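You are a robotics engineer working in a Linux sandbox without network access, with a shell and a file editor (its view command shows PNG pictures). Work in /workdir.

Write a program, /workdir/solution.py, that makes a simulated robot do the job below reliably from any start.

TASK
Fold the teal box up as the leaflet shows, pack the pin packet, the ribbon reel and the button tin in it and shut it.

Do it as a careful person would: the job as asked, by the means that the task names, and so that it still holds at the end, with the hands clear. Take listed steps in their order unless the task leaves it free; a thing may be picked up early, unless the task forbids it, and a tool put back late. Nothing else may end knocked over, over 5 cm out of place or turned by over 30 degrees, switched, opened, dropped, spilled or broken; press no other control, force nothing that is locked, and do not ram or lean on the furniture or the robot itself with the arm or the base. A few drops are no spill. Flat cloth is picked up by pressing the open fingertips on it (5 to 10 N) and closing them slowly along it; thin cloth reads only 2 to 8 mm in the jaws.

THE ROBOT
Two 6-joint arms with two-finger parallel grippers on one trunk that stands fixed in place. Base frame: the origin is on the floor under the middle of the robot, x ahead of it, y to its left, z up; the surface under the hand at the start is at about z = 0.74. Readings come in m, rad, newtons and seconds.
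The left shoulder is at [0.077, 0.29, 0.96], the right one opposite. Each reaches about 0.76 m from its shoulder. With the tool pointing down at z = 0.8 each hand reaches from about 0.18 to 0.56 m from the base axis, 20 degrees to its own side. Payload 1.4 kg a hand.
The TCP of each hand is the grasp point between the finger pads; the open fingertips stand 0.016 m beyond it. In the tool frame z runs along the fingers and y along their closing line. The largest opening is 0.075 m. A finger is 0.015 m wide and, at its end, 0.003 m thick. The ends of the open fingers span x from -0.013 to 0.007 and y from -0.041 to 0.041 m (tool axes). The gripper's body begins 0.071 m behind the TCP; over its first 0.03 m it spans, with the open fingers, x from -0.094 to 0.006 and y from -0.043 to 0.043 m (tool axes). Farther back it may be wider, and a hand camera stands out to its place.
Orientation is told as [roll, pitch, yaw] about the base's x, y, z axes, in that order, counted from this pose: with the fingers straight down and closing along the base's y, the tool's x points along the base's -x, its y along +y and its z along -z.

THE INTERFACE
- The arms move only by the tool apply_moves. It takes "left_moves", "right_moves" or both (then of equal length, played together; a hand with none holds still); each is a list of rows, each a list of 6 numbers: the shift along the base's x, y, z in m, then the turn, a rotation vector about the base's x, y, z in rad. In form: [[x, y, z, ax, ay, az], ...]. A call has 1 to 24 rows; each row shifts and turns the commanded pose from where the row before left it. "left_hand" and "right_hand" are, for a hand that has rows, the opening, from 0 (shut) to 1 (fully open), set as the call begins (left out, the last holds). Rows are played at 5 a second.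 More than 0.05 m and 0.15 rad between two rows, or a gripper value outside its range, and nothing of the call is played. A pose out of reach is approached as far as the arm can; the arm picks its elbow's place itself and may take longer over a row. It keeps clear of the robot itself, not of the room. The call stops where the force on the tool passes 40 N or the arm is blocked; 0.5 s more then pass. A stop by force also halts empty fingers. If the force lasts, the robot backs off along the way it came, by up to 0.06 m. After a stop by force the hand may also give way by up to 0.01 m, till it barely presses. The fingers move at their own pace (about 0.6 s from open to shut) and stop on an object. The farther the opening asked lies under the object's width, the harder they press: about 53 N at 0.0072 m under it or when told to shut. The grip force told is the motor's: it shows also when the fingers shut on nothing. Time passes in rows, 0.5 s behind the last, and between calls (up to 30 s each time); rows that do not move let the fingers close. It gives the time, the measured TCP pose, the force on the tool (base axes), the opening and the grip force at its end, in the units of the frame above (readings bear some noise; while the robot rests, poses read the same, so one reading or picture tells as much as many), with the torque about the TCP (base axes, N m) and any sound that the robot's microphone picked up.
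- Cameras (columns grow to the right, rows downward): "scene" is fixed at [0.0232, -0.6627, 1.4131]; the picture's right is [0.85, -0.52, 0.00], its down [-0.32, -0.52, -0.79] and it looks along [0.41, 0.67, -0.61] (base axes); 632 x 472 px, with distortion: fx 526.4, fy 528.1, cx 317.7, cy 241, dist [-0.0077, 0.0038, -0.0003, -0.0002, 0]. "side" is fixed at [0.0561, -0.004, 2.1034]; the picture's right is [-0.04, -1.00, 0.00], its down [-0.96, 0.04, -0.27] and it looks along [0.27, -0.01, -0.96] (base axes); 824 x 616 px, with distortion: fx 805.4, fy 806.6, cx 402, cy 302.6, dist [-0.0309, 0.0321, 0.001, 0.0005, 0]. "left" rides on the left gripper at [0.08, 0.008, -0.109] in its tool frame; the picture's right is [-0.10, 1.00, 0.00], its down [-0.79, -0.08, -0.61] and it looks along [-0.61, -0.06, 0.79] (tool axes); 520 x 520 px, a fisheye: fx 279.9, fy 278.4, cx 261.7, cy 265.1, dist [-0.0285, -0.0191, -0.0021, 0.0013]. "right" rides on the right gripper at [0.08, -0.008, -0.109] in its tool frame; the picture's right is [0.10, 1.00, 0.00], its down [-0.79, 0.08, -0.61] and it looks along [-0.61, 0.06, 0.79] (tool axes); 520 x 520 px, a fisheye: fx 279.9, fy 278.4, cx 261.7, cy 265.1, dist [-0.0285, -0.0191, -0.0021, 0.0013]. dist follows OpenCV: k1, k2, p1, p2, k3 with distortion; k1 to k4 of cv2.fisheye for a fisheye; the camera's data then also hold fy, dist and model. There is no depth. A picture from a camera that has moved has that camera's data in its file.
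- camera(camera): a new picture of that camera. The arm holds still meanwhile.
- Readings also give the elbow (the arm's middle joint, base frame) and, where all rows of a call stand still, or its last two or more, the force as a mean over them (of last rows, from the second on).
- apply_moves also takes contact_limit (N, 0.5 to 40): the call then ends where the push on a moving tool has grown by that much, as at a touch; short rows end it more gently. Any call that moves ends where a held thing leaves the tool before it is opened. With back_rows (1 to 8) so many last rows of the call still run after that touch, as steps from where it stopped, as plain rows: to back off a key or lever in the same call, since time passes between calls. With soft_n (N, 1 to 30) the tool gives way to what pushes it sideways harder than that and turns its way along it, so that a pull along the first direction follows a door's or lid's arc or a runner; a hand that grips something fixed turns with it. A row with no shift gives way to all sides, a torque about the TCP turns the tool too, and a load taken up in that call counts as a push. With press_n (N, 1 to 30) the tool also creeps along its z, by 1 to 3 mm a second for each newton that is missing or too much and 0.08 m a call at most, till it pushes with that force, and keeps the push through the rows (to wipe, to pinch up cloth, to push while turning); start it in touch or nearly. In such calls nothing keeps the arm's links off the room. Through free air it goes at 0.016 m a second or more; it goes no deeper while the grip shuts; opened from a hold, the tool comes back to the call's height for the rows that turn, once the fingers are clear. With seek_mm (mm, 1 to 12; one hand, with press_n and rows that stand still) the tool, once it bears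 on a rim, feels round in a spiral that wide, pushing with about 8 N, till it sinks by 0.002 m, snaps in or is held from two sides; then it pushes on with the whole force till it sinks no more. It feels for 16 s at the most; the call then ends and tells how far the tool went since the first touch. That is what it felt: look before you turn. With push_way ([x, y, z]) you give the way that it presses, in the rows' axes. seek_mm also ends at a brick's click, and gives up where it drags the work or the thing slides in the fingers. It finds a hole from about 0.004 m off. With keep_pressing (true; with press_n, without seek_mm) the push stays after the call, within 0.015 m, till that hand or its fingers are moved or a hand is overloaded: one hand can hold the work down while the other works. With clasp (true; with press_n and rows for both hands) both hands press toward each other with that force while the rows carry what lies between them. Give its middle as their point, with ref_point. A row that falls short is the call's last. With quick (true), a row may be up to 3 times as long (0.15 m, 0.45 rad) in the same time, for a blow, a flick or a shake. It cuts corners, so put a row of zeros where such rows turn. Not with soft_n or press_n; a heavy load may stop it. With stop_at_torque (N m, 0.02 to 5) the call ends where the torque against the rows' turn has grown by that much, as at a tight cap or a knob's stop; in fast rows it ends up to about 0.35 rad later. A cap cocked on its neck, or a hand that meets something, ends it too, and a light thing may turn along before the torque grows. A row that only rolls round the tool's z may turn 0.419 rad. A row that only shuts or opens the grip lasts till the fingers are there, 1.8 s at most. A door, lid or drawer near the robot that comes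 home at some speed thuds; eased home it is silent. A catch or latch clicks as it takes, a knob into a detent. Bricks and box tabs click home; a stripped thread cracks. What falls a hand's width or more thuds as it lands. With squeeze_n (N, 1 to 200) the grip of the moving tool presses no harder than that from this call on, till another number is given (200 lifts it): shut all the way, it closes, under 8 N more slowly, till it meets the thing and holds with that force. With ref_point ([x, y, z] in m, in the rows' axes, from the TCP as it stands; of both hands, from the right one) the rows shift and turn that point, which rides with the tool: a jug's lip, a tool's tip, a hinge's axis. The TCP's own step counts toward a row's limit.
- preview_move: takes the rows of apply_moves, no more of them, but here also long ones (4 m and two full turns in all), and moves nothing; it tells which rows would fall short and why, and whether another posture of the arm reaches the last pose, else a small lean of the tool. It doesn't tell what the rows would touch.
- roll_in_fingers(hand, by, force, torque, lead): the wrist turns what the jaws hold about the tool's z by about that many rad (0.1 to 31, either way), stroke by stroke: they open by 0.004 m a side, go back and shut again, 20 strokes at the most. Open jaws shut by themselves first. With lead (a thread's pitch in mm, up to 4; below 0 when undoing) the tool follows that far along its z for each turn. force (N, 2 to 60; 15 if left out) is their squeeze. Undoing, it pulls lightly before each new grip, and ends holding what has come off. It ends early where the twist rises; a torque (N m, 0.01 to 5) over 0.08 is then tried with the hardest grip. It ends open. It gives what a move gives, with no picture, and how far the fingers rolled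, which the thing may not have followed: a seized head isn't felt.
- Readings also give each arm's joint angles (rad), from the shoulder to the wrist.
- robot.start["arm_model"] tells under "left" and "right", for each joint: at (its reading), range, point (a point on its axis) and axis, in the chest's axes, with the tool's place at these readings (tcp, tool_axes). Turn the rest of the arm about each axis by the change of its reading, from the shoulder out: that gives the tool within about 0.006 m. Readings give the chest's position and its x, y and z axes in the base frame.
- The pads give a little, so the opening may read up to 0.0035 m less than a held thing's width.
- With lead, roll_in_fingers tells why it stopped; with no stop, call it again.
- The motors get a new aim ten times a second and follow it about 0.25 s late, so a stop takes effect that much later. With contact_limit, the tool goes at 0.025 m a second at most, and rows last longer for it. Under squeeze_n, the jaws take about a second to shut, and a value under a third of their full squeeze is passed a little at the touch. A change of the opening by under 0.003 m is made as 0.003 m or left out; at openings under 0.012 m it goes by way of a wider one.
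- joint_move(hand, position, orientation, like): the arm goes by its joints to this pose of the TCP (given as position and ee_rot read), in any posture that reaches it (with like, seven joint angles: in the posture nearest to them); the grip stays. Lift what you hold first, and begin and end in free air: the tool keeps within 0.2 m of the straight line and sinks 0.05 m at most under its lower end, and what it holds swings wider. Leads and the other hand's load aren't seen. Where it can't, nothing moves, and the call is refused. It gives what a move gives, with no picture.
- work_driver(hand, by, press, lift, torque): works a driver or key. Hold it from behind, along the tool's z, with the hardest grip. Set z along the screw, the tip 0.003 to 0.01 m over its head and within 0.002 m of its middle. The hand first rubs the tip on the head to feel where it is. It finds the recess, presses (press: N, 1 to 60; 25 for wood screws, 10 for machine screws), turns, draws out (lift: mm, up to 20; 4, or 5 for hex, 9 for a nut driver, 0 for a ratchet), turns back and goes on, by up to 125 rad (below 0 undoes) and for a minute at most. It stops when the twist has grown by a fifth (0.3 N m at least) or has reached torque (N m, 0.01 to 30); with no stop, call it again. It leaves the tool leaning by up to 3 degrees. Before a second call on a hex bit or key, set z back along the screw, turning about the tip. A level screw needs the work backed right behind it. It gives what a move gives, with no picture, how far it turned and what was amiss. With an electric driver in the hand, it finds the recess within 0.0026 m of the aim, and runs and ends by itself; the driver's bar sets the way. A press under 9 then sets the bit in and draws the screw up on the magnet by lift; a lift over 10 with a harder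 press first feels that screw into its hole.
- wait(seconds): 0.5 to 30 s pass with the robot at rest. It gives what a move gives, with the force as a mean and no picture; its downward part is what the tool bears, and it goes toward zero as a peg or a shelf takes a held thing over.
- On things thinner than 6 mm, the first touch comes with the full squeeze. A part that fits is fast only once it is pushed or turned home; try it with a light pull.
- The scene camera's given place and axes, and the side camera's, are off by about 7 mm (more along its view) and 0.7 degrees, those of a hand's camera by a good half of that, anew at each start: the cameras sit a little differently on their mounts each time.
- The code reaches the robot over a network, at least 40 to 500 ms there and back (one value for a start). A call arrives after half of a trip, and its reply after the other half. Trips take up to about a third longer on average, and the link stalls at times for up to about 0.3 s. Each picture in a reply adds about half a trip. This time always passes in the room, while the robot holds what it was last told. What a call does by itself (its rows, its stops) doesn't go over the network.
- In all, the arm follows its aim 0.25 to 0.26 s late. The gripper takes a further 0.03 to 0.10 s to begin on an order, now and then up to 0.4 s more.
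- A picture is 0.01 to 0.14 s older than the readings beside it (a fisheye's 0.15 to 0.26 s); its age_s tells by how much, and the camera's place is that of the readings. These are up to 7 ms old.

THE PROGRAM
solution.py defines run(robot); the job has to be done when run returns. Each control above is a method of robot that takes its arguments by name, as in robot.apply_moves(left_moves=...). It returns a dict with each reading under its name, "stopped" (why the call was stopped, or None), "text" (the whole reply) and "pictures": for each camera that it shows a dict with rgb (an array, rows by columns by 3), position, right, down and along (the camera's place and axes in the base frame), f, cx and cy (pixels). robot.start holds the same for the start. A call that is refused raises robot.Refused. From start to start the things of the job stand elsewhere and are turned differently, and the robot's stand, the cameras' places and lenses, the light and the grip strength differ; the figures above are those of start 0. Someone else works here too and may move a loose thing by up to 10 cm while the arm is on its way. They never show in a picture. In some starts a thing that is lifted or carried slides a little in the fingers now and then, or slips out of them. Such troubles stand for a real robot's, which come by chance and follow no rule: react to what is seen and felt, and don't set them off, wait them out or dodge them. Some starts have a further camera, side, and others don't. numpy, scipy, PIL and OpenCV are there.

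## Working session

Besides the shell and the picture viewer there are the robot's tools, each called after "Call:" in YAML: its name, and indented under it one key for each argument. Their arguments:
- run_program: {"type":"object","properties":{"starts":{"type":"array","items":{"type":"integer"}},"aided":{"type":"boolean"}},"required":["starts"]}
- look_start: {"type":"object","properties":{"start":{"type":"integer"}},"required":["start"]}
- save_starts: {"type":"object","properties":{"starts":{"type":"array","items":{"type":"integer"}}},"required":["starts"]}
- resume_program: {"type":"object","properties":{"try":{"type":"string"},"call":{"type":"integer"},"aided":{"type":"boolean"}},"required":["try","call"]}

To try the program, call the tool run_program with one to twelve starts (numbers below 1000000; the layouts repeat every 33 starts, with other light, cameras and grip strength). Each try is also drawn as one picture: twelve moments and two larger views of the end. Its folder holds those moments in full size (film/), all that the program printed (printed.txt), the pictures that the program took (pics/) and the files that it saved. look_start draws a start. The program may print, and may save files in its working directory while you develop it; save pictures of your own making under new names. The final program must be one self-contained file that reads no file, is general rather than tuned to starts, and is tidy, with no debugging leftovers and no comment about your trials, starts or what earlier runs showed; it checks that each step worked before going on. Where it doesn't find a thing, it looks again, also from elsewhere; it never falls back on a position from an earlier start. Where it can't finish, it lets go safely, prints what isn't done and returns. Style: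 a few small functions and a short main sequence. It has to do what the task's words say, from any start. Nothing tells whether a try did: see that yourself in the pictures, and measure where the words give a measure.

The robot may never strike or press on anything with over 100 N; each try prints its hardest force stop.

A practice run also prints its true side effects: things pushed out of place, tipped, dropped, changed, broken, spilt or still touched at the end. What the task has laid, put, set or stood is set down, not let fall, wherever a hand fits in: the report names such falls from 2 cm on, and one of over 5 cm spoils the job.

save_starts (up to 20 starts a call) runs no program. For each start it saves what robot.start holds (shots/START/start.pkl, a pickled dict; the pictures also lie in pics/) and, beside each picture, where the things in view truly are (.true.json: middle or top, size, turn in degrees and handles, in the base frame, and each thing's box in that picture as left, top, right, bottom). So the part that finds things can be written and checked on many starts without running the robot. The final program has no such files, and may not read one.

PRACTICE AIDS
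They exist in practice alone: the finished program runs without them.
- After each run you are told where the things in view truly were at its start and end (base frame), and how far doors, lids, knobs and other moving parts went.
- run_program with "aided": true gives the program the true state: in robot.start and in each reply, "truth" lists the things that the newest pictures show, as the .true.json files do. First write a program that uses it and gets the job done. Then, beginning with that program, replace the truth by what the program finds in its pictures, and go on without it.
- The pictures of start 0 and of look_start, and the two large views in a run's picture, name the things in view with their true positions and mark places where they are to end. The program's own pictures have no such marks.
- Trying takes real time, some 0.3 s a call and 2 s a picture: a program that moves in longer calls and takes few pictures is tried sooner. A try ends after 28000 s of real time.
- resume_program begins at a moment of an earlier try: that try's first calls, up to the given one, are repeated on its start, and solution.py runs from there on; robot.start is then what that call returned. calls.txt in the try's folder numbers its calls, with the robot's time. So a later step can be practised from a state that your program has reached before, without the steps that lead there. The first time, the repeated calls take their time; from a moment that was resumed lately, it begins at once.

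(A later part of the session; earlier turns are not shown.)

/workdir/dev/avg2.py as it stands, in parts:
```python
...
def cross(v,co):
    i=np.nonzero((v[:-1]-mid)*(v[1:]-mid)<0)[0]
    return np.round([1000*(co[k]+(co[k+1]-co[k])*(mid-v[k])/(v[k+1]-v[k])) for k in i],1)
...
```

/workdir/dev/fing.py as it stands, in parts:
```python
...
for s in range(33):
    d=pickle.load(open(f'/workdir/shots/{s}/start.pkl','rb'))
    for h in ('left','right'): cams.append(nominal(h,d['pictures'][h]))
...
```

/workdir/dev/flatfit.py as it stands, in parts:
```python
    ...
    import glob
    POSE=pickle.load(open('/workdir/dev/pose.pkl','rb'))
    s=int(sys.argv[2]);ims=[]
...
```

```bash
cd /workdir; mkdir -p src; cat > src/a_base.py <<'E'
import cv2
import numpy as np
from scipy.ndimage import map_coordinates
from scipy.optimize import least_squares
from scipy.spatial.transform import Rotation

# Lengths are in mm, hinge angles in degrees, joint angles in rad, poses are 4 x 4 matrices.
HANDS = ("left", "right")
TABLE = 740.0
X, Y, Z = np.eye(3)
DOWN = np.diag([-1.0, 1.0, -1.0])


class Trouble(Exception):
    """A step that could not be done."""


# ---------------------------------------------------------------- geometry

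def turn(vector):
    return cv2.Rodrigues(np.asarray(vector, float))[0]


def turn_of(rotation):
    return Rotation.from_matrix(rotation).as_rotvec()


def spin(axis, degrees):
    return turn(np.asarray(axis, float) * np.radians(degrees))


def pose(position=(0, 0, 0), rotation=np.eye(3)):
    out = np.eye(4)
    out[:3, :3], out[:3, 3] = rotation, position
    return out


def about(point, rotation):
    return pose(point - rotation @ point, rotation)


def inverse(frame):
    return pose(-frame[:3, :3].T @ frame[:3, 3], frame[:3, :3].T)


def carry(frame, points):
    return np.asarray(points, float) @ frame[:3, :3].T + frame[:3, 3]


def unit(vector):
    return np.asarray(vector, float) / np.maximum(np.linalg.norm(vector, axis=-1, keepdims=True), 1e-9)


def between(a, b, share):
    return pose(a[:3, 3] + share * (b[:3, 3] - a[:3, 3]),
                turn(share * turn_of(b[:3, :3] @ a[:3, :3].T)) @ a[:3, :3])


def step_between(a, b):
    return np.r_[b[:3, 3] - a[:3, 3], turn_of(b[:3, :3] @ a[:3, :3].T)]


def nudged(frame, step):
    return pose(frame[:3, 3] + step[:3], turn(step[3:]) @ frame[:3, :3])

E
cat > src/b_arm.py <<'E'

# ---------------------------------------------------------------- arms

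JOINTS = [0, 1, 3, 4, 5, 6]
STIFFNESS = 1000 * np.array([80.0, 80, 80, 10, 10, 10])   # N mm / rad
FRICTION = np.array([7.0, 21, 16, 15, 16, 15]) / 1000     # rad that a joint trails its command
OPEN = 75.0


class Arm:
    """Kinematics of one arm, with what is known of its friction and of its reading's error."""

    def __init__(self, name, start):
        model, chest = start["arm_model"][name], 1000 * np.array(start["chest position"])
        self.name = name
        self.zero, self.range = np.array(model["at"])[JOINTS], np.array(model["range"])[JOINTS]
        self.points = 1000 * np.array(model["point"])[JOINTS] + chest
        self.axes = unit(np.array(model["axis"])[JOINTS])
        self.tool = pose(1000 * np.array(model["tcp"]) + chest, turn(turn_of(np.array(model["tool_axes"]).T)))
        self.error = np.zeros(6)
        self.trail = np.array([FRICTION, -FRICTION])
        self.joints = self.zero.copy()
        self.read(start)
        self.command, self.aim, self.way = self.reading, self.joints.copy(), np.zeros(6)
        self.sent, self.load = self.joints.copy(), np.zeros(3)

    def read(self, reply):
        rotation = Rotation.from_euler("xyz", reply[self.name + "_ee_rot"]).as_matrix() @ DOWN
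        self.reading = pose(1000 * np.array(reply[self.name + "_position"]), rotation)
        self.joints = self.solve(self.reading, np.array(reply[self.name + "_joint angles"])[JOINTS])[0]
        self.gap = 1000 * reply[self.name + "_finger_gap"]
        self.force = np.array(reply.get(self.name + "_mean force", reply[self.name + "_wrist_force"]))

    def links(self, joints):
        frames = [np.eye(4)]
        for point, axis, angle in zip(self.points, self.axes, joints - self.zero):
            frames.append(frames[-1] @ about(point, turn(axis * angle)))
        return frames[1:]

    def forward(self, joints):
        return self.links(joints)[-1] @ self.tool

    def jacobian(self, joints):
        frames = np.array(self.links(joints))
        tool = frames[-1] @ self.tool
        axes = np.einsum("kij,kj->ki", frames[:, :3, :3], self.axes)
        points = np.einsum("kij,kj->ki", frames[:, :3, :3], self.points) + frames[:, :3, 3]
        return tool, np.vstack([np.cross(axes, tool[:3, 3] - points).T, axes.T])

    def solve(self, target, joints):
        """Joint angles for a tool pose, and by how many mm they miss it."""
        weight = np.array([1, 1, 1, 200, 200, 200.0])
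        for _ in range(30):
            tool, jacobian = self.jacobian(joints)
            miss, jacobian = weight * step_between(tool, target), weight[:, None] * jacobian
            if np.linalg.norm(miss) < 0.02:
                break
            step = jacobian.T @ np.linalg.solve(jacobian @ jacobian.T + 25 * np.eye(6), miss)
            joints = np.clip(joints + step / max(1, np.abs(step).max() / 0.4), *self.range.T)
        return joints, np.linalg.norm(miss)

    def where(self):
        return self.forward(self.joints + self.error)

    def goal(self):
        return self.forward(self.aim + self.error)

    def lead(self):
        return np.where(self.way > 0, self.trail[0], self.trail[1]) * np.abs(self.way)

    def row(self, target, load):
        """The row that brings the tool to a true pose, where its fingertips push with the force load."""
        true, miss = self.solve(target, self.aim + self.error)
        if miss > 3:
            raise Trouble(f"the {self.name} hand cannot reach {target[:3, 3].round()}")
        aim = true - self.error
        self.way = np.clip(self.way + (aim - self.aim) / 0.001, -1, 1)
        self.aim, self.load = aim, load
        tool, jacobian = self.jacobian(true)
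        torque = jacobian.T @ np.r_[load, np.cross(16 * tool[:3, 2], load)]
        self.sent = np.clip(aim + self.lead() + torque / STIFFNESS, *self.range.T)
        command = self.forward(self.sent)
        step, self.command = step_between(self.command, command), command
        return step * [0.001, 0.001, 0.001, 1, 1, 1]

    def learn_friction(self, before):
        moved = self.joints - before
        for side, ran in enumerate([(moved > 0.004) & (self.way > 0.99), (moved < -0.004) & (self.way < -0.99)]):
            change = np.clip(self.sent - self.joints - self.trail[side], -0.008, 0.008)
            self.trail[side] += 0.4 * change * ran

    def rebase(self):
        """Plan on from where the joints are, not from where they were meant to be."""
        self.aim = self.joints.copy()


class Rig:
    """Both arms and the cameras."""

    def __init__(self, robot):
        self.robot = robot
        self.arms = {name: Arm(name, robot.start) for name in HANDS}
        self.heard = ""

    def play(self, paths, gaps=None, rest=0, free=False, **options):
        """Run lists of (pose, load), one a row, on one or both hands."""
        count = max(len(path) for path in paths.values())
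        before = {name: self.arms[name].joints for name in paths}
        rows = []
        for index in range(count):
            steps = {name: self.arms[name].row(*path[min(index, len(path) - 1)]) for name, path in paths.items()}
            parts = 1 + int(max(max(np.linalg.norm(s[:3]) / 0.048, np.linalg.norm(s[3:]) / 0.145)
                                for s in steps.values()))
            rows += [{name: (step / parts).tolist() for name, step in steps.items()}] * parts
        rows += [{name: [0.0] * 6 for name in paths}] * rest
        options.update({name + "_hand": gap / OPEN for name, gap in (gaps or {}).items()})
        for first in range(0, len(rows), 24):
            moves = {name + "_moves": [row[name] for row in rows[first:first + 24]] for name in paths}
            reply = self.robot.apply_moves(**moves, **options)
            for arm in self.arms.values():
                arm.read(reply)
            self.reply = reply
            if reply["stopped"]:
                raise Trouble("a move was stopped: " + str(reply["stopped"]))
        if free:
            for name in paths:
                self.arms[name].learn_friction(before[name])

    def route(self, name, stops, speed=20.0):
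        """Rows along straight lines through stops, each a pose or a (pose, load); speed is in mm a row."""
        arm = self.arms[name]
        here, load, path = arm.goal(), arm.load, []
        for stop in stops:
            target, push = stop if isinstance(stop, tuple) else (stop, np.zeros(3))
            step = step_between(here, target)
            count = 1 + int(max(np.linalg.norm(step[:3]), 200 * np.linalg.norm(step[3:]),
                                2 * np.linalg.norm(push - load)) / speed)
            path += [(between(here, target, k / count), load + (push - load) * k / count)
                     for k in range(1, count + 1)]
            here, load = target, push
        return path

    def move(self, name, *stops, speed=20.0, gap=None, **options):
        self.play({name: self.route(name, stops, speed)}, None if gap is None else {name: gap}, **options)

    def settle(self, name, target=None, within=1.0, tries=3):
        """Creep to a pose in free air till the readings agree with it."""
        arm = self.arms[name]
        target = arm.goal() if target is None else target
        for _ in range(tries):
            off = step_between(arm.where(), target)
            if np.linalg.norm(off[:3]) < within and np.linalg.norm(off[3:]) < 0.02:
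                return
            short = arm.sent - arm.joints
            arm.rebase()
            for side, pushing in enumerate([short > arm.trail[0], short < arm.trail[1]]):
                arm.trail[side] += np.clip(short - arm.trail[side], -0.008, 0.008) * pushing
            self.move(name, target, speed=6, rest=1, free=True)

    def picture(self, camera):
        return self.robot.camera(camera=camera)["pictures"][camera]

E
cat > src/c_cam.py <<'E'

# ---------------------------------------------------------------- cameras

class View:
    """A picture with its lens and the pose of its camera (x right, y down, z along the view)."""

    def __init__(self, picture):
        self.lens, self.rgb = picture, np.asarray(picture["rgb"])
        axes = np.array([picture["right"], picture["down"], picture["along"]], float).T
        self.pose = pose(1000 * np.array(picture["position"]), turn(turn_of(axes)))
        self.colour = cv2.GaussianBlur(self.rgb.astype(np.float32), (0, 0), 0.6)
        red, green, blue = np.moveaxis(self.colour, -1, 0)
        self.teal = (green + blue - 2 * red) / (red + green + blue + 30)

    def project(self, points, camera=None):
        lens, k = self.lens, self.lens["dist"]
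        x, y, z = np.moveaxis(carry(inverse(self.pose if camera is None else camera), points), -1, 0)
        if lens["model"] == "fisheye":
            radius = np.maximum(np.hypot(x, y), 1e-9)
            angle = np.arctan2(radius, z)
            scale = angle * np.polyval([k[3], k[2], k[1], k[0], 1], np.minimum(angle ** 2, 2.5)) / radius
            u, v = x * scale, y * scale
        else:
            a, b = x / np.maximum(z, 1), y / np.maximum(z, 1)
            r2 = a * a + b * b
            scale = np.polyval([k[4], k[1], k[0], 1], np.minimum(r2, 1))
            u = a * scale + 2 * k[2] * a * b + k[3] * (r2 + 2 * a * a)
            v = b * scale + 2 * k[3] * a * b + k[2] * (r2 + 2 * b * b)
        return np.stack([lens["f"] * u + lens["cx"], lens["fy"] * v + lens["cy"]], -1)

    def across(self, points, tangents, camera=None):
        """Pixels of points on an edge, and the edge's normals in the picture."""
        pixels = self.project(points, camera)
        along = unit(self.project(points + 0.5 * tangents, camera) - pixels)
        return pixels, np.c_[along[:, 1], -along[:, 0]]

    def sample(self, image, pixels):
        if image.ndim == 3:
            return np.stack([self.sample(image[..., k], pixels) for k in range(3)], -1)
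        return map_coordinates(image, [pixels[..., 1], pixels[..., 0]], order=1)


def peaks(strength, offsets):
    """Place and height of the highest peak in each row."""
    best, rows = np.clip(strength.argmax(1), 1, strength.shape[1] - 2), np.arange(len(strength))
    a, b, c = (strength[rows, best + k] for k in (-1, 0, 1))
    shift = np.clip(0.5 * (a - c) / np.minimum(a - 2 * b + c, -1e-3), -1, 1)
    return offsets[best] + shift * (offsets[1] - offsets[0]), b


def finger_edges():
    """Points and tangents of the open fingers' outline as the hand's camera sees it, in the tool frame."""
    lines = [[(6, 40.3, 15), (6, 44.7, -10)], [(6, 46.4, -15), (6, 60.8, -50)], [(6, 37.9, 15.5), (6, 39.5, 15.5)],
             [(-6.5, 37.5, 14), (-18.7, 37.5, 0)], [(-18.7, 37.5, 0), (-34.8, 37.5, -25)]]
    points, tangents = [], []
    for a, b in np.concatenate([lines, np.array(lines) * [1, -1, 1]]):
        count = 3 + int(np.linalg.norm(b - a) / 2.5)
        points += list(np.linspace(a, b, count))
        tangents += [unit(b - a)] * count
    return np.array(points), np.array(tangents)


def find_mount(view, name):
    """The pose of a hand's camera in its tool frame, from the open fingers in its picture."""
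    s = 1 if name == "right" else -1
    axes = np.array([[0.0975 * s, 0.9952, 0], [-0.787, 0.0771 * s, -0.6121], [-0.6092, 0.0596 * s, 0.7908]]).T
    built, shift = pose([80, -8 * s, -109], turn(turn_of(axes))), np.zeros(6)
    points, tangents = finger_edges()
    for reach in (14, 10, 7, 5, 3, 2, 2):
        pixels, normals = view.across(points, tangents, nudged(built, shift))
        offsets = np.arange(-reach - 0.5, reach + 0.6, 0.5)
        colours = view.sample(view.colour, pixels[:, None] + normals[:, None] * offsets[:, None])
        change = colours[:, 2:] - colours[:, :-2]
        offset, height = peaks(np.linalg.norm(change - 0.7 * change.mean(-1, keepdims=True), axis=-1), offsets[1:-1])
        found, normals = pixels + normals * offset[:, None], normals * (height > 4)[:, None]
        fit = least_squares(lambda x: np.r_[((view.project(points, nudged(built, x)) - found) * normals).sum(1),
                                            x[:3] / 4, x[3:] / 0.005],
                            shift, loss="soft_l1", f_scale=0.5, x_scale=[1, 1, 1, 0.01, 0.01, 0.01])
        shift = fit.x
    return nudged(built, shift), np.mean(np.minimum(np.abs(fit.fun[:-6]), 2) + (height <= 4))

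E
cat > src/d_box.py <<'E'

# ---------------------------------------------------------------- the box

# The box's frame: the origin is under the middle of its bottom, y runs toward the lid, z up.
CARD = 2.7


def both_ways(half):
    return half + [(-x, y) for x, y in reversed(half)]


def blank_panels():
    """For each panel of the flat blank: its parent, a point of its crease, the way away from it, its outline."""
    panels = {
        "bottom": (None, (0, 0), (0, 1), both_ways([(81.5, -76.6), (81.5, 76.6)])),
        "front": ("bottom", (0, -76.6), (0, -1), both_ways([(82.6, -119.7), (82.6, -76.6)])),
        "rim": ("front", (0, -119.7), (0, -1), both_ways([(78.6, -126.4), (78.8, -119.7)])),
        "inner": ("rim", (0, -126.4), (0, -1), both_ways([(27, -166.3), (29, -169), (61, -169), (63, -166.3),
                                                          (75.7, -166.3), (78.6, -126.4)])),
        "back": ("bottom", (0, 76.6), (0, 1), both_ways([(81.5, 76.6), (81.5, 119.7)])),
        "lid": ("back", (0, 119.7), (0, 1), both_ways([(77.1, 119.7), (77.1, 262.7)])),
        "flap": ("lid", (0, 262.7), (0, 1), both_ways([(72.7, 262.7), (60.5, 298.5)])),
    }
    for side, s in (("left", -1), ("right", 1)):
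        for name, parent, (x, y), (dx, dy), outline in [
            ("side", "bottom", (81.5, 0), (1, 0), [(81.5, -73.2), (124.6, -73.2), (124.6, 73.2), (81.5, 73.2)]),
            ("front ear", side + " side", (103.5, -73.2), (0, -1),
             [(84.7, -73.2), (84.7, -127.3), (112, -127.3), (122.6, -107), (122.6, -73.2)]),
            ("back ear", side + " side", (103.5, 73.2), (0, 1),
             [(84.7, 73.2), (122.6, 73.2), (122.6, 104), (112.5, 124.5), (84.7, 124.5)]),
            ("wing", "lid", (77.1, 191.2), (1, 0),
             [(77.1, 126), (86.5, 130), (97, 140), (104, 150), (112, 166.5), (112, 244), (77.1, 257.5)]),
        ]:
            panels[f"{side} {name}"] = (parent, (s * x, y), (s * dx, dy), [(s * u, v) for u, v in outline[::s]])
    return panels


PANELS = blank_panels()
HINGES = list(PANELS)[1:]


def crease(name):
    """A panel's own frame in the flat blank: x along its crease, y away from it, z to its inner face."""
    _, point, away, _ = PANELS[name]
    away = np.r_[away, 0.0]
    return pose(np.r_[point, CARD / 2], np.c_[np.cross(away, Z), away, Z])


CREASES = {name: crease(name) for name in PANELS}
OUTLINES = {name: carry(inverse(CREASES[name]), np.c_[panel[3], [CARD / 2] * len(panel[3])])[:, :2]
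            for name, panel in PANELS.items()}


class Box:
    """Where the box is believed to be, and how far each crease is folded."""

    def __init__(self, place, angles=None):
        self.place = np.array(place, float)
        self.angles = dict(angles or dict.fromkeys(HINGES, 0.0))

    def frame(self):
        return pose([self.place[0], self.place[1], TABLE], spin(Z, self.place[2]))

    def bent(self, angles):
        return Box(self.place, {**self.angles, **angles})

    def panels(self):
        frames = {"bottom": self.frame() @ CREASES["bottom"]}
        for name in HINGES:
            parent = PANELS[name][0]
            frames[name] = (frames[parent] @ inverse(CREASES[parent]) @ CREASES[name]
                            @ pose(rotation=spin(X, self.angles[name])))
        return frames

    def hinge(self, name):
        """The frame that a panel has when its own crease is flat."""
        return self.bent({name: 0.0}).panels()[name]


def inside(outline, points, margin=0.0):
    """Which points lie in the hull of an outline, widened by margin."""
    hull = cv2.convexHull(outline.astype(np.float32))[:, 0].astype(float)
    along = unit(np.roll(hull, -1, 0) - hull)
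    out = np.c_[along[:, 1], -along[:, 0]]
    return (points @ out.T - (hull * out).sum(1)).max(-1) < margin


def first_hit(frames, eye, points):
    """How far along the ray from eye to each point (1 is at the point) the box is first met."""
    nearest = np.full(len(points), np.inf)
    for name, frame in frames.items():
        start, ends = carry(inverse(frame), eye), carry(inverse(frame), points)
        for face in (-CARD / 2, CARD / 2):
            share = (face - start[2]) / (ends[:, 2] - start[2] + 1e-9)
            hit = (share > 0) & inside(OUTLINES[name], start[:2] + share[:, None] * (ends - start)[:, :2])
            nearest = np.where(hit, np.minimum(nearest, share), nearest)
    return nearest


def rim_points(name, spacing=4.0):
    """Points round a panel's outline with the outward normals there, in its own frame."""
    outline, points, normals = OUTLINES[name], [], []
    for a, b in zip(outline, np.roll(outline, -1, 0)):
        length = np.linalg.norm(b - a)
        if length > 6:
            along, count = (b - a) / length, int(length / spacing)
            points += [a + along * (1.5 + (length - 3) * (k + 0.5) / count) for k in range(count)]
            normals += [(along[1], -along[0])] * count
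    return np.pad(points, ((0, 0), (0, 1))), np.pad(normals, ((0, 0), (0, 1)))


RIMS = {name: rim_points(name) for name in PANELS}


def box_edges(box, view, camera):
    """The box's visible edges: panel, place in it, pixel, outward normal, and whether no card lies behind."""
    frames, eye, parts = box.panels(), camera[:3, 3], []
    for index, (name, frame) in enumerate(frames.items()):
        points, out = RIMS[name]
        seen_from = carry(inverse(frame), eye)
        facing = np.where(((seen_from - points) * out).sum(1) > 0, -1, 1)
        local = points + np.outer(facing * np.sign(seen_from[2]) * CARD / 2, Z)
        world, along = carry(frame, local), np.cross(Z, out) @ frame[:3, :3].T
        aside = unit(np.cross(along, world - eye))
        aside *= np.sign((aside * (world - carry(frame, points - out))).sum(1))[:, None]
        parts.append((np.full(len(points), index), local, world, along, aside))
    panel, local, world, along, aside = (np.concatenate(column) for column in zip(*parts))
    distance = np.linalg.norm(world - eye, axis=1)
    beyond = world + aside * (2.5 * distance / view.lens["f"])[:, None]
    behind = np.minimum(first_hit(frames, eye, beyond), first_hit(frames, eye, (world + beyond) / 2))
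    pixels, normals = view.across(world, along, camera)
    normals *= np.sign(((view.project(beyond, camera) - pixels) * normals).sum(1))[:, None]
    keep = ((behind - 1) * distance > 6) & ((first_hit(frames, eye, world - 0.3 * aside) - 1) * distance > -6)
    keep &= (pixels > 3).all(1) & (pixels < np.array(view.rgb.shape[1::-1]) - 4).all(1)
    return panel[keep], local[keep], pixels[keep], normals[keep], np.isinf(behind[keep])


def match_outline(box, view, camera, reach):
    """Pair points of the box's outline with the nearest edge between card and table in the picture."""
    panel, local, pixels, normals, clear = box_edges(box, view, camera)
    panel, local, pixels, normals = panel[clear], local[clear], pixels[clear], normals[clear]
    offsets = np.arange(-reach - 3, reach + 3.1, 0.5)
    line = pixels[:, None] + normals[:, None] * offsets[:, None]
    teal, red = view.sample(view.teal, line), view.sample(view.colour[..., 0], line)
    rise = red[:, 7:-5] - red[:, 5:-7]
    border = (teal[:, :-12] > 0.12) & (teal[:, 12:] < -0.08)
    offset, height = peaks(rise * border, offsets[6:-6])
    good = height > 3
    return panel[good], local[good], (pixels + normals * offset[:, None])[good], normals[good]


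def fit_box(box, view, camera_at, camera_spread, place_spread, hinge_spread, reaches=(20, 12, 7, 4, 3, 2)):
    """Fit the camera's error, the box's place and some of its hinges to a picture; spreads are the priors."""
    spread = np.r_[camera_spread, place_spread, list(hinge_spread.values())]
    count = len(camera_spread)

    def state(x):
        x = x * spread
        angles = {name: box.angles[name] + change for name, change in zip(hinge_spread, x[count + 3:])}
        return Box(box.place + x[count:count + 3], {**box.angles, **angles}), camera_at(x[:count])

    def misses(x):
        trial, camera = state(x)
        frames = np.array(list(trial.panels().values()))[panel]
        world = np.einsum("kij,kj->ki", frames[:, :3, :3], local) + frames[:, :3, 3]
        return ((view.project(world, camera) - found) * normals).sum(1)

    x, miss = np.zeros(len(spread)), np.zeros(0)
    for reach in reaches:
        trial, camera = state(x)
        panel, local, found, normals = match_outline(trial, view, camera, reach)
        miss = misses(x)
        slope = np.array([(misses(x + 1e-3 * e) - miss) / 1e-3 for e in np.eye(len(x))]).T
        step = np.zeros(len(x))
        for scale in reach * np.array([0.6, 0.4, 0.3, 0.2, 0.15, 0.15]):
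            weight = 1 / (1 + ((miss + slope @ step) / scale) ** 2) ** 2 / max(0.8, scale) ** 2
            normal = slope.T @ (weight[:, None] * slope) + np.eye(len(x))
            step = -np.linalg.solve(normal, slope.T @ (weight * miss) + x)
        x = x + step
        miss = miss + slope @ step
    doubt = np.sqrt(np.diag(np.linalg.inv(normal))) * spread
    return state(x)[0], x[:count] * spread[:count], int((np.abs(miss) < 0.7).sum()), doubt

E
cat > dev/lib.py <<'E'
import glob,os
exec(compile(''.join(open(f).read() for f in sorted(glob.glob('/workdir/src/[a-x]_*.py'))),'lib','exec'))
import json,pickle
np.set_printoptions(precision=1,suppress=True,linewidth=220)
POSE={s:np.array([1000*p[0],1000*p[1],np.degrees(p[2])]) for s,p in pickle.load(open('/workdir/dev/pose.pkl','rb')).items()}
def load(f):
    c=json.load(open(f.replace('.png','.json')));c['rgb']=cv2.imread(f)[...,::-1];return c
def start(s): return pickle.load(open(f'/workdir/shots/{s}/start.pkl','rb'))
def overlay(box,view,camera,k=2):
    im=cv2.resize(view.rgb[...,::-1],None,fx=k,fy=k,interpolation=cv2.INTER_CUBIC)
    _,_,px,n,cl=box_edges(box,view,camera)
    for p,c in zip(px,cl): cv2.circle(im,tuple(int(round((v+.5)*k-.5)) for v in p),1,(0,0,255) if c else (0,255,255),-1)
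    return im
E
cat > dev/t1.py <<'E'
import sys,time;sys.path.insert(0,'/workdir/dev')
from lib import *
st=start(24);arm=Arm('right',st)
t=time.time();mount,e=find_mount(View(st['pictures']['right']),'right');print(mount[:3,3],e,time.time()-t)
for f in sorted(glob.glob('/workdir/runs/003_start24/pics/*right.png')):
    v=View(load(f));m,e=find_mount(v,'right');t=time.time()
    nom=View(st['pictures']['right']).pose;tool=v.pose@inverse(inverse(arm.reading)@nom)
    q=arm.solve(tool,arm.joints)[0]
    b,x,n,d=fit_box(Box(POSE[24]),v,lambda x:arm.forward(q+x)@mount,[0.04]*6,[0.01]*3,{})
    print(f[-13:],m[:3,3],carry(inverse(m),[0,0,16]),round(e,2),n,1000*x,1000*d[:6],step_between(tool,arm.forward(q+x))*[1,1,1,57,57,57],round(time.time()-t,2))
E
python3 dev/t1.py
```

```text
[  82.    -8.7 -112.7] 0.17523621175996296 0.03738903999328613
000_right.png [  82.    -8.7 -112.7] [  0.5 -13.7 152.3] 0.18 197 [ -0.3   5.6  -7.9   9.6  -2.1 -43.5] [ 4.4 10.4 17.7 13.1  4.1  5.2] [-0.4 -2.   0.3 -0.2  0.4  2.5] 0.14
007_right.png [  82.    -8.6 -112.8] [  0.5 -13.7 152.3] 0.18 276 [-10.6  -5.3  15.  -10.7  -9.7 -50.5] [ 1.6  8.  14.9  9.3  1.9  1.9] [ 1.7 -4.9 -1.1  0.4  0.2  2.3] 0.14
010_right.png [  82.    -8.6 -112.8] [  0.6 -13.7 152.3] 0.18 201 [-10.6  -7.1  11.8  -2.2  -8.5 -50.2] [1.6 4.5 8.5 6.3 1.8 1.9] [ 0.5 -5.9  0.6  0.3  0.3  2.3] 0.14
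012_right.png [  82.    -8.7 -112.9] [  0.6 -13.8 152.4] 0.16 152 [ -8.   -1.    7.2   0.2  -9.4 -51.7] [0.9 3.2 6.5 5.9 1.6 1.2] [-0.8 -4.9 -0.7  0.3  0.7  2.5] 0.13
014_right.png [  82.    -8.6 -113. ] [  0.5 -13.8 152.5] 0.18 109 [ -6.8  -3.8   4.5   2.3  -5.8 -49.3] [2.6 2.9 5.6 8.1 5.8 2.9] [-0.4 -4.1  0.8  0.3  0.4  2.4] 0.13
016_right.png [  81.9   -8.5 -113. ] [  0.5 -13.8 152.4] 0.19 157 [-13.1  -4.9   7.4  -7.3  -7.5 -52.3] [1.3 3.  6.1 5.5 2.1 1.6] [ 2.6 -5.7  0.4  0.5 -0.   2.2] 0.13
019_right.png [  82.    -8.7 -112.9] [  0.6 -13.7 152.4] 0.2 209 [-15.1  -7.   15.  -11.  -13.5 -47.4] [1.  2.  4.  3.6 1.2 1.4] [ 2.9 -5.6 -0.6  0.7  0.3  1.9] 0.12
021_right.png [  82.    -8.7 -112.9] [  0.5 -13.7 152.4] 0.17 169 [-14.1  -2.   11.5  -3.8 -14.3 -45.2] [1.3 1.5 3.2 3.1 2.  2.2] [ 1.7 -4.9 -2.   0.5  0.8  1.7] 0.14
```

```bash
cd /workdir; cat >> dev/lib.py <<'E'
NAMES={'inner wall':'inner','wall top':'rim','front wall':'front','back wall':'back','left lid wing':'left wing','right lid wing':'right wing','lid flap':'flap'}
def truth(reply):
    T=reply.get('truth') or []
    T=T['things'] if isinstance(T,dict) else T
    a={};pl=None;oth={}
    for t in T:
        n=t['name']
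        if n=='teal box': pl=np.array([1000*t['centre'][0],1000*t['centre'][1],t['yaw'],1000*t['centre'][2],t['tilt']])
        elif 'now' in t: n=n[9:];a[NAMES.get(n,n)]=t['now']
        else: oth[n]=t
    return pl,a,oth
SH={'front':'F','rim':'Rim','inner':'In','back':'B','lid':'Lid','flap':'Fl','left side':'LS','right side':'RS','left front ear':'LF','right front ear':'RF','left back ear':'LB','right back ear':'RB','left wing':'LW','right wing':'RW'}
def fmt(a): return ' '.join(f'{SH[n]}{a[n]:.0f}' for n in HINGES if n in a and abs(a[n])>1.5)
def tell(rig,tag,h=None,F=None):
    pl,a,_=truth(rig.reply);s=f'{tag}: t{rig.reply["t"]:.0f} {pl} {fmt(a)}'
    if h:
        arm=rig.arms[h];F=np.eye(4) if F is None else F
        s+=f' | tip {carry(inverse(F)@arm.where(),[0,0,16])} f {F[:3,:3].T@arm.force} gap {arm.gap:.1f}'
    print(s)
def hand(F,point,z,y,at=(0,0,16)):
    z=unit(z);y=unit(np.asarray(y,float)-z*(z@y));R=np.c_[np.cross(y,z),y,z]
    return F@pose(np.asarray(point,float)-R@at,R)
def calib(rig,h,box,hinges={}):
    arm=rig.arms[h];v=View(rig.picture(h));q=arm.joints+arm.error
    b,x,n,d=fit_box(box,v,lambda x:arm.forward(q+x)@arm.mount,[0.04]*6 if not arm.error.any() else [0.008]*6,[0.01]*3,hinges)
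    w=arm.where();arm.error=arm.error+x;print('calib',h,n,1000*arm.error,carry(arm.where(),[0,0,16])-carry(w,[0,0,16]))
    return b
E
cat > solution.py <<'E'
import sys;sys.path.insert(0,'/workdir/dev')
from lib import *
def run(robot):
    rig=Rig(robot);box=Box(POSE[24]);B=box.frame();W=np.eye(4)
    for h in HANDS: rig.arms[h].mount=find_mount(View(robot.start['pictures'][h]),h)[0]
    H=box.hinge('right side')
    def fing(y,z,lean):
        return hand(H,[0,y,z],spin(X,-lean)@-Z,Y*sg,at=(0,-2.7*sg,16))
    sg=1
    if (fing(50,30,12)[:3,0]@[1,0.7,0])>0: sg=-1
    hold=lambda z:hand(B,[-10,0,z],spin(Y,-35)@-Z,X*-1)
    if hold(0)[0,0]>0: hold=lambda z:hand(B,[-10,0,z],spin(Y,-35)@-Z,X)
    rig.play({'right':rig.route('right',[fing(50,40,12)]),'left':rig.route('left',[hold(40)])},{'left':0,'right':0},rest=1,free=True)
    for h in HANDS:
        calib(rig,h,box)
    rig.move('left',hold(10),speed=8,free=True);rig.settle('left');tell(rig,'hover','left',B)
    for f in (2,5,8):
        rig.move('left',(hold(4.5),-f*Z),speed=5,rest=2);tell(rig,f'press{f}','left',B);print(1000*(rig.arms['left'].sent-rig.arms['left'].joints))
    rig.move('right',fing(49,8,12),speed=8,free=True);rig.settle('right');calib(rig,'right',box);rig.settle('right',fing(49,5,12));tell(rig,'hover','right',H)
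    rig.move('right',(fing(49,-0.4,12),-2*Z),speed=3,rest=2);tell(rig,'down','right',H)
    R=H[:3,:3]
    rig.move('right',(fing(43,-0.4,12),R@[0,-4,-1.5]),speed=3,rest=2);tell(rig,'in','right',H)
    for th in (5,10,20,30,45,60):
        d=spin(X,th)@Y
        rig.move('right',(fing(43*d[1],43*d[2]-0.4,12),R@(-4*d+1.0*np.cross(X,d))),speed=3,rest=2);tell(rig,f'th{th}','right',H)
    rig.picture('scene');rig.picture('right')
    rig.move('right',fing(60,30,12),speed=5,rest=2);tell(rig,'off','right',H)
    rig.picture('scene');tell(rig,'off','right',H)
E
```

```text
(no output)
```

Call:
run_program:
  starts: [24]
  aided: true

```text
start 24: the program ran to its end; ended at 37 s after 30 calls; force stops 0; side effects: notions is still touched; picture: runs/006_start24/film.png
truly, at the start (base frame, m): teal box middle [0.421, -0.031, 0.741], turned -115.0 degrees; pin packet middle [0.479, 0.328, 0.756], turned 10.0 degrees; teal box inside top [0.423, -0.032, 0.743], turned -115.0 degrees; ribbon reel middle [0.494, 0.254, 0.756], turned -173.0 degrees; button tin middle [0.495, 0.178, 0.756], turned -1.0 degrees; teal box inner wall middle [0.287, 0.03, 0.741], turned to 0.0 degrees (shut 90.0, open 0.0); teal box right front ear middle [0.287, -0.083, 0.741], turned to -0.0 degrees (shut 90.0, open 0.0); teal box wall top middle [0.309, 0.02, 0.741], turned to -0.0 degrees (shut 90.0, open 0.0); teal box front wall middle [0.332, 0.01, 0.741], turned to -0.0 degrees (shut 90.0, open 0.0); teal box right side middle [0.378, -0.125, 0.741], turned to 0.0 degrees (shut 90.0, open 0.0); teal box left front ear middle [0.373, 0.104, 0.741], turned to -0.0 degrees (shut 90.0, open 0.0); teal box left side middle [0.464, 0.062, 0.741], turned to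 0.0 degrees (shut 90.0, open 0.0); goods tray middle [0.489, 0.254, 0.745], turned 7.0 degrees; teal box right back ear middle [0.467, -0.166, 0.741], turned to 0.0 degrees (shut 90.0, open 0.0); teal box back wall middle [0.51, -0.072, 0.741], turned to -0.0 degrees (shut 90.0, open 0.0); teal box left back ear middle [0.553, 0.021, 0.741], turned to 0.0 degrees (shut 90.0, open 0.0)
truly, at the end (base frame, m): teal box middle [0.421, -0.032, 0.741], turned -115.0 degrees; pin packet middle [0.479, 0.328, 0.756], turned 10.0 degrees; teal box inside top [0.423, -0.032, 0.743], turned -115.0 degrees; ribbon reel middle [0.494, 0.254, 0.756], turned -173.0 degrees; button tin middle [0.495, 0.178, 0.756], turned -1.0 degrees; teal box right side middle [0.378, -0.125, 0.742], turned to 1.2 degrees (shut 90.0, open 0.0); teal box left side middle [0.464, 0.062, 0.741], turned to 0.0 degrees (shut 90.0, open 0.0); teal box front wall middle [0.332, 0.009, 0.741], turned to 0.0 degrees (shut 90.0, open 0.0); teal box back wall middle [0.51, -0.073, 0.741], turned to 0.0 degrees (shut 90.0, open 0.0); teal box right front ear middle [0.287, -0.083, 0.742], turned to 0.0 degrees (shut 90.0, open 0.0); teal box right back ear middle [0.467, -0.166, 0.742], turned to 0.0 degrees (shut 90.0, open 0.0); teal box wall top middle [0.309, 0.02, 0.742], turned to -0.0 degrees (shut 90.0, open 0.0); teal box left front ear middle [0.373, 0.104, 0.742], turned to 0.0 degrees (shut 90.0, open 0.0); teal box left back ear middle [0.553, 0.021, 0.741], turned to 0.0 degrees (shut 90.0, open 0.0); teal box inner wall middle [0.287, 0.03, 0.742], turned to -0.0 degrees (shut 90.0, open 0.0); teal box lid middle [0.595, -0.111, 0.741], turned to -0.0 degrees (shut 90.0, open 0.0)
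truly, parts that move: teal box inner wall turns from 90 (shut) to 0 (open) degrees: 0 at the start, 0 to 0 on the way, -0 at the end; teal box right front ear turns from 90 (shut) to 0 (open) degrees: -0 at the start, -0 to -0 on the way, 0 at the end; teal box wall top turns from 90 (shut) to 0 (open) degrees: -0 at the start, -0 to -0 on the way, -0 at the end; teal box front wall turns from 90 (shut) to 0 (open) degrees: -0 at the start, -0 to -0 on the way, 0 at the end; teal box right side turns from 90 (shut) to 0 (open) degrees: 0 at the start, 0 to 2.6 on the way, 1.2 at the end; teal box left front ear turns from 90 (shut) to 0 (open) degrees: -0 at the start, -0 to -0 on the way, 0 at the end; teal box left side turns from 90 (shut) to 0 (open) degrees: 0 at the start, 0 to 0 on the way, 0 at the end; teal box right back ear turns from 90 (shut) to 0 (open) degrees: 0 at the start, 0 to 0 on the way, 0 at the end
calib left 160 [ -8.7  -1.5   6.  -12.6   8.   -0.6] [ 4.6  3.6 -1.9]
calib right 180 [ -5.8  -6.7   0.3   4.9 -11.3 -48.7] [-0.8 -1.8  2.2]
hover: t10 [ 421.  -31. -115.  741.    0.]  | tip [-9.  -2.9  7.6] f [-1.1  1.2 -0.9] gap 0.0
press2: t11 [ 421.  -32. -115.  741.    0.]  | tip [-9.  -2.6  2.9] f [-0.8 -1.5  2.6] gap 0.0
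[  5.4  33.8  12.7 -24.9  -0.2  -0.5]
press5: t12 [ 421.  -32. -115.  741.    0.]  | tip [-9.  -2.5  2.4] f [-1.4  0.4  6.2] gap 0.0
[  4.7  48.6  23.7 -36.3  30.   -7.5]
press8: t14 [ 421.  -32. -115.  741.    0.]  | tip [-9.8 -2.9  1.1] f [-1.7 -1.5  9.3] gap 0.0
[  4.9  67.4  25.  -41.1  57.1 -14.5]
calib right 125 [-12.4  -4.6   1.4   5.2 -14.5 -50.6] [-0.2 -1.8 -0.7]
hover: t21 [ 421.  -32. -115.  741.    0.]  | tip [ 0.7 51.8  4. ] f [-1.7 -0.8 -1.3] gap 0.0
down: t23 [ 421.  -32. -115.  741.    0.]  | tip [ 2.6 53.9 -1.5] f [-0.9  1.3  6.6] gap 0.0
in: t24 [ 421.  -32. -115.  741.    0.]  | tip [ 1.1 43.4 -0.7] f [0.6 4.4 2.5] gap 0.0
th5: t26 [ 421.  -32. -115.  741.    0.]  | tip [ 0.3 43.2  1. ] f [-0.1  3.9 -1.8] gap 0.0
th10: t27 [ 421.  -32. -115.  741.    0.] RS3 | tip [ 0.2 43.2  2.5] f [-0.1  3.  -2.4] gap 0.0
th20: t29 [ 421.  -32. -115.  741.    0.]  | tip [-8.6 24.3 18.5] f [-0.1  0.1 -0.8] gap 0.0
th30: t30 [ 421.  -32. -115.  741.    0.]  | tip [-9.2 20.3 23.2] f [-0.5  0.3 -0.9] gap 0.0
th45: t32 [ 421.  -32. -115.  741.    0.]  | tip [-5.4 17.5 30. ] f [ 0.2  0.3 -1.4] gap 0.0
th60: t34 [ 421.  -32. -115.  741.    0.]  | tip [-2.4 13.  33.9] f [ 0.4  0.7 -0.6] gap 0.0
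off: t36 [ 421.  -32. -115.  741.    0.]  | tip [ 1.8 61.6 27.6] f [-0.9 -1.1 -0.8] gap 0.0
off: t36 [ 421.  -32. -115.  741.    0.]  | tip [ 1.8 61.6 27.6] f [-0.9 -1.1 -0.8] gap 0.0
```

```bash
cd /workdir; cat > solution.py <<'E'
import sys;sys.path.insert(0,'/workdir/dev')
from lib import *
def run(robot):
    rig=Rig(robot);box=Box(POSE[24]);B=box.frame();W=np.eye(4)
    for h in HANDS: rig.arms[h].mount=find_mount(View(robot.start['pictures'][h]),h)[0]
    H=box.hinge('right side');R=H[:3,:3]
    def fing(y,z,lean,gap=0):
        return hand(H,[0,y,z],spin(X,-lean)@-Z,Y*sg,at=(0,(gap/2 if gap else -2.7)*sg,16))
    sg=1
    if (fing(50,30,12)[:3,0]@[1,0.7,0])>0: sg=-1
    hold=lambda z:hand(B,[-30,0,z],spin(Y,-35)@-Z,X*-1)
    if hold(0)[0,0]>0: hold=lambda z:hand(B,[-30,0,z],spin(Y,-35)@-Z,X)
    rig.play({'right':rig.route('right',[fing(50,40,12)]),'left':rig.route('left',[hold(40)])},{'left':0,'right':0},rest=1,free=True)
    for h in HANDS:
        calib(rig,h,box)
    rig.move('left',hold(10),speed=8,free=True);rig.settle('left')
    rig.move('left',(hold(3),-14*Z),speed=5,rest=1);tell(rig,f'press','left',B)
    rig.move('right',fing(49,8,12),speed=8,free=True);rig.settle('right');calib(rig,'right',box)
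    for gap,lean,f in [(30,8,4),(0,5,4),(0,5,8),(30,8,8),(30,25,6),(30,45,6)]:
        print('--- gap',gap,'lean',lean,'f',f)
        up=2.7*np.sin(np.radians(lean))*(1 if gap else 2)-1.35
        rig.move('right',fing(50,12,lean,gap),speed=10,gap=gap,free=True);rig.settle('right')
        rig.move('right',(fing(48,up,lean,gap),-1.5*Z),(fing(43,up,lean,gap),R@[0,-f,-1.5]),speed=3,rest=2);tell(rig,'in','right',H)
        for ths in ((4,8),(12,16,20),(25,30)):
            st=[]
            for th in ths:
                d=spin(X,th)@Y
                st.append((fing(43*d[1],43*d[2]+up,lean,gap),R@(-f*d+1.0*np.cross(X,d))))
            rig.move('right',*st,speed=4,rest=2);tell(rig,f'th{th}','right',H)
            if truth(rig.reply)[1].get('right side',0)<th/4-1.5: break
        rig.move('right',fing(60,30,lean,gap),speed=8,rest=2);tell(rig,'off','right',H)
        if truth(rig.reply)[1].get('right side',0)>2:
            rig.move('right',fing(60,50,lean,gap),fing(35,50,0,0),(fing(35,0,0,0),-4*Z),fing(35,20,0,0),speed=12,gap=0);tell(rig,'flat')
E
```

```text
(no output)
```

Call:
run_program:
  starts: [24]
  aided: true

```text
start 24: the program ran to its end; ended at 83 s after 55 calls; force stops 0; side effects: notions is still touched; picture: runs/007_start24/film.png
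truly, at the start (base frame, m): teal box middle [0.421, -0.031, 0.741], turned -115.0 degrees; pin packet middle [0.479, 0.328, 0.756], turned 10.0 degrees; teal box inside top [0.423, -0.032, 0.743], turned -115.0 degrees; ribbon reel middle [0.494, 0.254, 0.756], turned -173.0 degrees; button tin middle [0.495, 0.178, 0.756], turned -1.0 degrees; teal box inner wall middle [0.287, 0.03, 0.741], turned to 0.0 degrees (shut 90.0, open 0.0); teal box right front ear middle [0.287, -0.083, 0.741], turned to -0.0 degrees (shut 90.0, open 0.0); teal box wall top middle [0.309, 0.02, 0.741], turned to -0.0 degrees (shut 90.0, open 0.0); teal box front wall middle [0.332, 0.01, 0.741], turned to -0.0 degrees (shut 90.0, open 0.0); teal box right side middle [0.378, -0.125, 0.741], turned to 0.0 degrees (shut 90.0, open 0.0); teal box left front ear middle [0.373, 0.104, 0.741], turned to -0.0 degrees (shut 90.0, open 0.0); teal box left side middle [0.464, 0.062, 0.741], turned to 0.0 degrees (shut 90.0, open 0.0); goods tray middle [0.489, 0.254, 0.745], turned 7.0 degrees; teal box right back ear middle [0.467, -0.166, 0.741], turned to 0.0 degrees (shut 90.0, open 0.0); teal box back wall middle [0.51, -0.072, 0.741], turned to -0.0 degrees (shut 90.0, open 0.0); teal box left back ear middle [0.553, 0.021, 0.741], turned to 0.0 degrees (shut 90.0, open 0.0)
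truly, at the end (base frame, m): teal box middle [0.421, -0.031, 0.741], turned -115.0 degrees; pin packet middle [0.479, 0.328, 0.756], turned 10.0 degrees; teal box inside top [0.423, -0.032, 0.743], turned -115.0 degrees; ribbon reel middle [0.494, 0.254, 0.756], turned -173.0 degrees; button tin middle [0.495, 0.178, 0.756], turned -1.0 degrees; teal box left side middle [0.464, 0.063, 0.741], turned to 0.1 degrees (shut 90.0, open 0.0); teal box right side middle [0.378, -0.125, 0.741], turned to 0.0 degrees (shut 90.0, open 0.0); teal box front wall middle [0.332, 0.01, 0.741], turned to 0.0 degrees (shut 90.0, open 0.0); teal box back wall middle [0.51, -0.072, 0.741], turned to 0.1 degrees (shut 90.0, open 0.0); teal box right front ear middle [0.287, -0.083, 0.742], turned to -0.0 degrees (shut 90.0, open 0.0); teal box left front ear middle [0.373, 0.104, 0.742], turned to 0.0 degrees (shut 90.0, open 0.0); teal box left back ear middle [0.553, 0.022, 0.742], turned to 0.1 degrees (shut 90.0, open 0.0); teal box right back ear middle [0.467, -0.165, 0.741], turned to 0.0 degrees (shut 90.0, open 0.0); teal box wall top middle [0.309, 0.02, 0.742], turned to -0.0 degrees (shut 90.0, open 0.0); teal box inner wall middle [0.287, 0.031, 0.742], turned to -0.0 degrees (shut 90.0, open 0.0); teal box lid middle [0.595, -0.111, 0.742], turned to -0.0 degrees (shut 90.0, open 0.0)
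truly, parts that move: teal box inner wall turns from 90 (shut) to 0 (open) degrees: 0 at the start, 0 to 0 on the way, -0 at the end; teal box right front ear turns from 90 (shut) to 0 (open) degrees: -0 at the start, -0 to -0 on the way, -0 at the end; teal box wall top turns from 90 (shut) to 0 (open) degrees: -0 at the start, -0 to -0 on the way, -0 at the end; teal box front wall turns from 90 (shut) to 0 (open) degrees: -0 at the start, -0 to -0 on the way, 0 at the end; teal box right side turns from 90 (shut) to 0 (open) degrees: 0 at the start, 0 to 9.1 on the way, 0 at the end; teal box left front ear turns from 90 (shut) to 0 (open) degrees: -0 at the start, -0 to -0 on the way, 0 at the end; teal box left side turns from 90 (shut) to 0 (open) degrees: 0 at the start, 0 to 0.1 on the way, 0.1 at the end; teal box right back ear turns from 90 (shut) to 0 (open) degrees: 0 at the start, 0 to 0 on the way, 0 at the end
2]
calib right 179 [ -5.8  -7.3   0.6   4.3 -11.  -49.6] [-0.6 -1.9  2.3]
press: t12 [ 421.  -31. -115.  741.    0.]  | tip [-31.7  -3.6   0.1] f [-0.8 -0.2 16.9] gap 0.0
calib right 129 [-13.3  -7.1   1.6   3.7 -11.5 -51.4] [ 0.8 -2.4 -0.2]
--- gap 30 lean 8 f 4
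in: t22 [ 421.  -31. -115.  741.    0.]  | tip [ 1.4 26.2  2.6] f [0.7 4.7 3. ] gap 30.3
th8: t24 [ 421.  -31. -115.  741.    0.]  | tip [ 0.8 25.6  4.7] f [-0.6  4.2 -2.2] gap 30.3
th20: t25 [ 421.  -31. -115.  741.    0.]  | tip [-6.1  4.8 21.8] f [-0.6  2.  -1.6] gap 30.0
off: t27 [ 421.  -31. -115.  741.    0.]  | tip [ 4.9 43.9 32.9] f [-0.8 -1.5 -0.7] gap 30.0
--- gap 0 lean 5 f 4
in: t32 [ 421.  -31. -115.  741.    0.]  | tip [ 0.7 43.3  0.2] f [0.6 5.3 1.9] gap 0.0
th8: t34 [ 421.  -31. -115.  741.    0.] RS2 | tip [-0.1 42.8  2.6] f [-0.9  4.4 -2. ] gap 0.0
th20: t35 [ 421.  -31. -115.  741.    0.]  | tip [-6.8 20.6 20.9] f [-0.  -0.1 -0.9] gap 0.0
off: t37 [ 421.  -31. -115.  741.    0.]  | tip [ 8.6 63.2 28.6] f [-0.8 -0.7 -0.5] gap 0.0
--- gap 0 lean 5 f 8
in: t42 [ 421.  -31. -115.  741.    0.]  | tip [-3.1 42.1  0.2] f [0.3 9.5 2.6] gap 0.0
th8: t44 [ 421.  -31. -115.  741.    0.]  | tip [-3.5 41.6  2. ] f [-0.7  8.6 -1.4] gap 0.0
th20: t45 [ 421.  -31. -115.  741.    0.] RS6 | tip [-3.7 41.6  5.7] f [-1.   7.3 -2.5] gap 0.0
th30: t46 [ 421.  -31. -115.  741.    0.] RS9 | tip [-3.3 41.   8.1] f [-1.1  7.  -3.5] gap 0.0
off: t48 [ 421.  -31. -115.  741.    0.]  | tip [ 6.4 61.  29.4] f [-0.8 -1.1 -0.8] gap 0.0
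--- gap 30 lean 8 f 8
in: t56 [ 421.  -31. -115.  741.    0.]  | tip [-0.9 24.1  3.8] f [0.5 9.1 1.4] gap 30.6
th8: t57 [ 421.  -31. -115.  741.    0.]  | tip [-1.5 23.8  5.2] f [-0.9  8.4 -2. ] gap 30.6
off: t59 [ 421.  -31. -115.  741.    0.]  | tip [ 7.  45.6 31. ] f [-0.7 -1.1 -1. ] gap 30.0
--- gap 30 lean 25 f 6
in: t67 [ 421.  -31. -115.  741.    0.]  | tip [-3.1 26.7  7.5] f [1.2 6.8 1.6] gap 30.3
th8: t68 [ 421.  -31. -115.  741.    0.] RS4 | tip [-3.4 26.1 10.8] f [-0.7  5.7 -2.5] gap 30.6
th20: t70 [ 421.  -31. -115.  741.    0.]  | tip [-11.2   1.6  34.1] f [-0.4 -0.  -0.6] gap 30.0
off: t72 [ 421.  -31. -115.  741.    0.]  | tip [ 3.  44.5 40.3] f [-0.9 -1.1 -0.8] gap 30.0
--- gap 30 lean 45 f 6
in: t80 [ 421.  -31. -115.  741.    0.]  | tip [-2.8 30.2 11.3] f [0.9 6.7 2.2] gap 30.3
th8: t81 [ 421.  -31. -115.  741.    0.]  | tip [-2.3 18.6 26.7] f [-0.1  0.2 -1.1] gap 30.0
off: t83 [ 421.  -31. -115.  741.    0.]  | tip [ 4.5 48.7 43.5] f [-1.2 -0.7 -1.5] gap 30.0
```

```bash
cd /workdir; cat > solution.py <<'E'
import sys;sys.path.insert(0,'/workdir/dev')
from lib import *
def run(robot):
    rig=Rig(robot);box=Box(POSE[24]);B=box.frame();W=np.eye(4)
    for h in HANDS: rig.arms[h].mount=find_mount(View(robot.start['pictures'][h]),h)[0]
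    H=box.hinge('right side');R=H[:3,:3]
    def fing(y,z,lean,gap=0):
        return hand(H,[0,y,z],spin(X,-lean)@-Z,Y*sg,at=(0,(gap/2 if gap else -2.7)*sg,16))
    sg=1
    if (fing(50,30,12)[:3,0]@[1,0.7,0])>0: sg=-1
    hold=lambda z:hand(B,[25,0,z],spin(Y,-45)@-Z,X*-1)
    if hold(0)[0,0]>0: hold=lambda z:hand(B,[25,0,z],spin(Y,-45)@-Z,X)
    rig.play({'right':rig.route('right',[fing(50,40,12)]),'left':rig.route('left',[hold(40)])},{'left':0,'right':0},rest=1,free=True)
    for h in HANDS:
        calib(rig,h,box)
    rig.move('left',hold(10),speed=8,free=True);rig.settle('left')
    rig.move('left',(hold(3),-18*Z),speed=5,rest=1);tell(rig,f'press','left',B)
    rig.move('right',fing(49,8,12),speed=8,free=True);rig.settle('right');calib(rig,'right',box)
    gap,lean,f=0,7,11
    up=-0.7
    rig.move('right',fing(50,12,lean,gap),speed=10,gap=gap,free=True);rig.settle('right')
    rig.move('right',(fing(46,up,lean,gap),-3*Z),(fing(43,up,lean,gap),R@[0,-f,-3]),speed=4,rest=1);tell(rig,'in','right',H)
    for th in (10,20,30,40,50,60):
        d=spin(X,th)@Y
        rig.move('right',(fing(43*d[1],43*d[2]+up,lean,gap),R@(-f*d+min(3.5,0.28*th)*np.cross(X,d))),speed=5,rest=1);tell(rig,f'th{th}','right',H)
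        a=truth(rig.reply)[1].get('right side',0);d=spin(X,a)@Y;F=R.T@rig.arms['right'].force;print('   ',a,'axial',F@d,'tang',-F@np.cross(X,d))
    rig.move('right',fing(60,40,lean,gap),speed=8,rest=2);tell(rig,'off','right',H)
    rig.reply=robot.wait(seconds=5);tell(rig,'wait')
    rig.picture('scene')
    for target in (75,90,110,130):
        a=truth(rig.reply)[1].get('right side',0)
        if a<8: break
        def un(th,r=30,off=1.35): 
            d=spin(X,th)@Y;p=r*d-off*np.cross(X,d);return fing(p[1],p[2],np.clip(110-th,20,55))
        p=43*spin(X,a)@Y
        rig.move('right',fing(p[1]+25,30,55),un(max(a-10,5),55),un(max(a-10,5)),speed=8,rest=1)
        for th in np.linspace(a,target,4)[1:]:
            d=spin(X,th)@Y
            rig.move('right',(un(th),R@(5*np.cross(X,d))),speed=5,rest=1);tell(rig,f'th{th:.0f}','right',H)
        rig.move('right',un(target-45,45),speed=8,rest=1);tell(rig,'off','right',H)
        rig.reply=robot.wait(seconds=5);tell(rig,'wait')
    rig.reply=robot.wait(seconds=30);tell(rig,'wait')
    rig.picture('scene')
E
```

```text
(no output)
```

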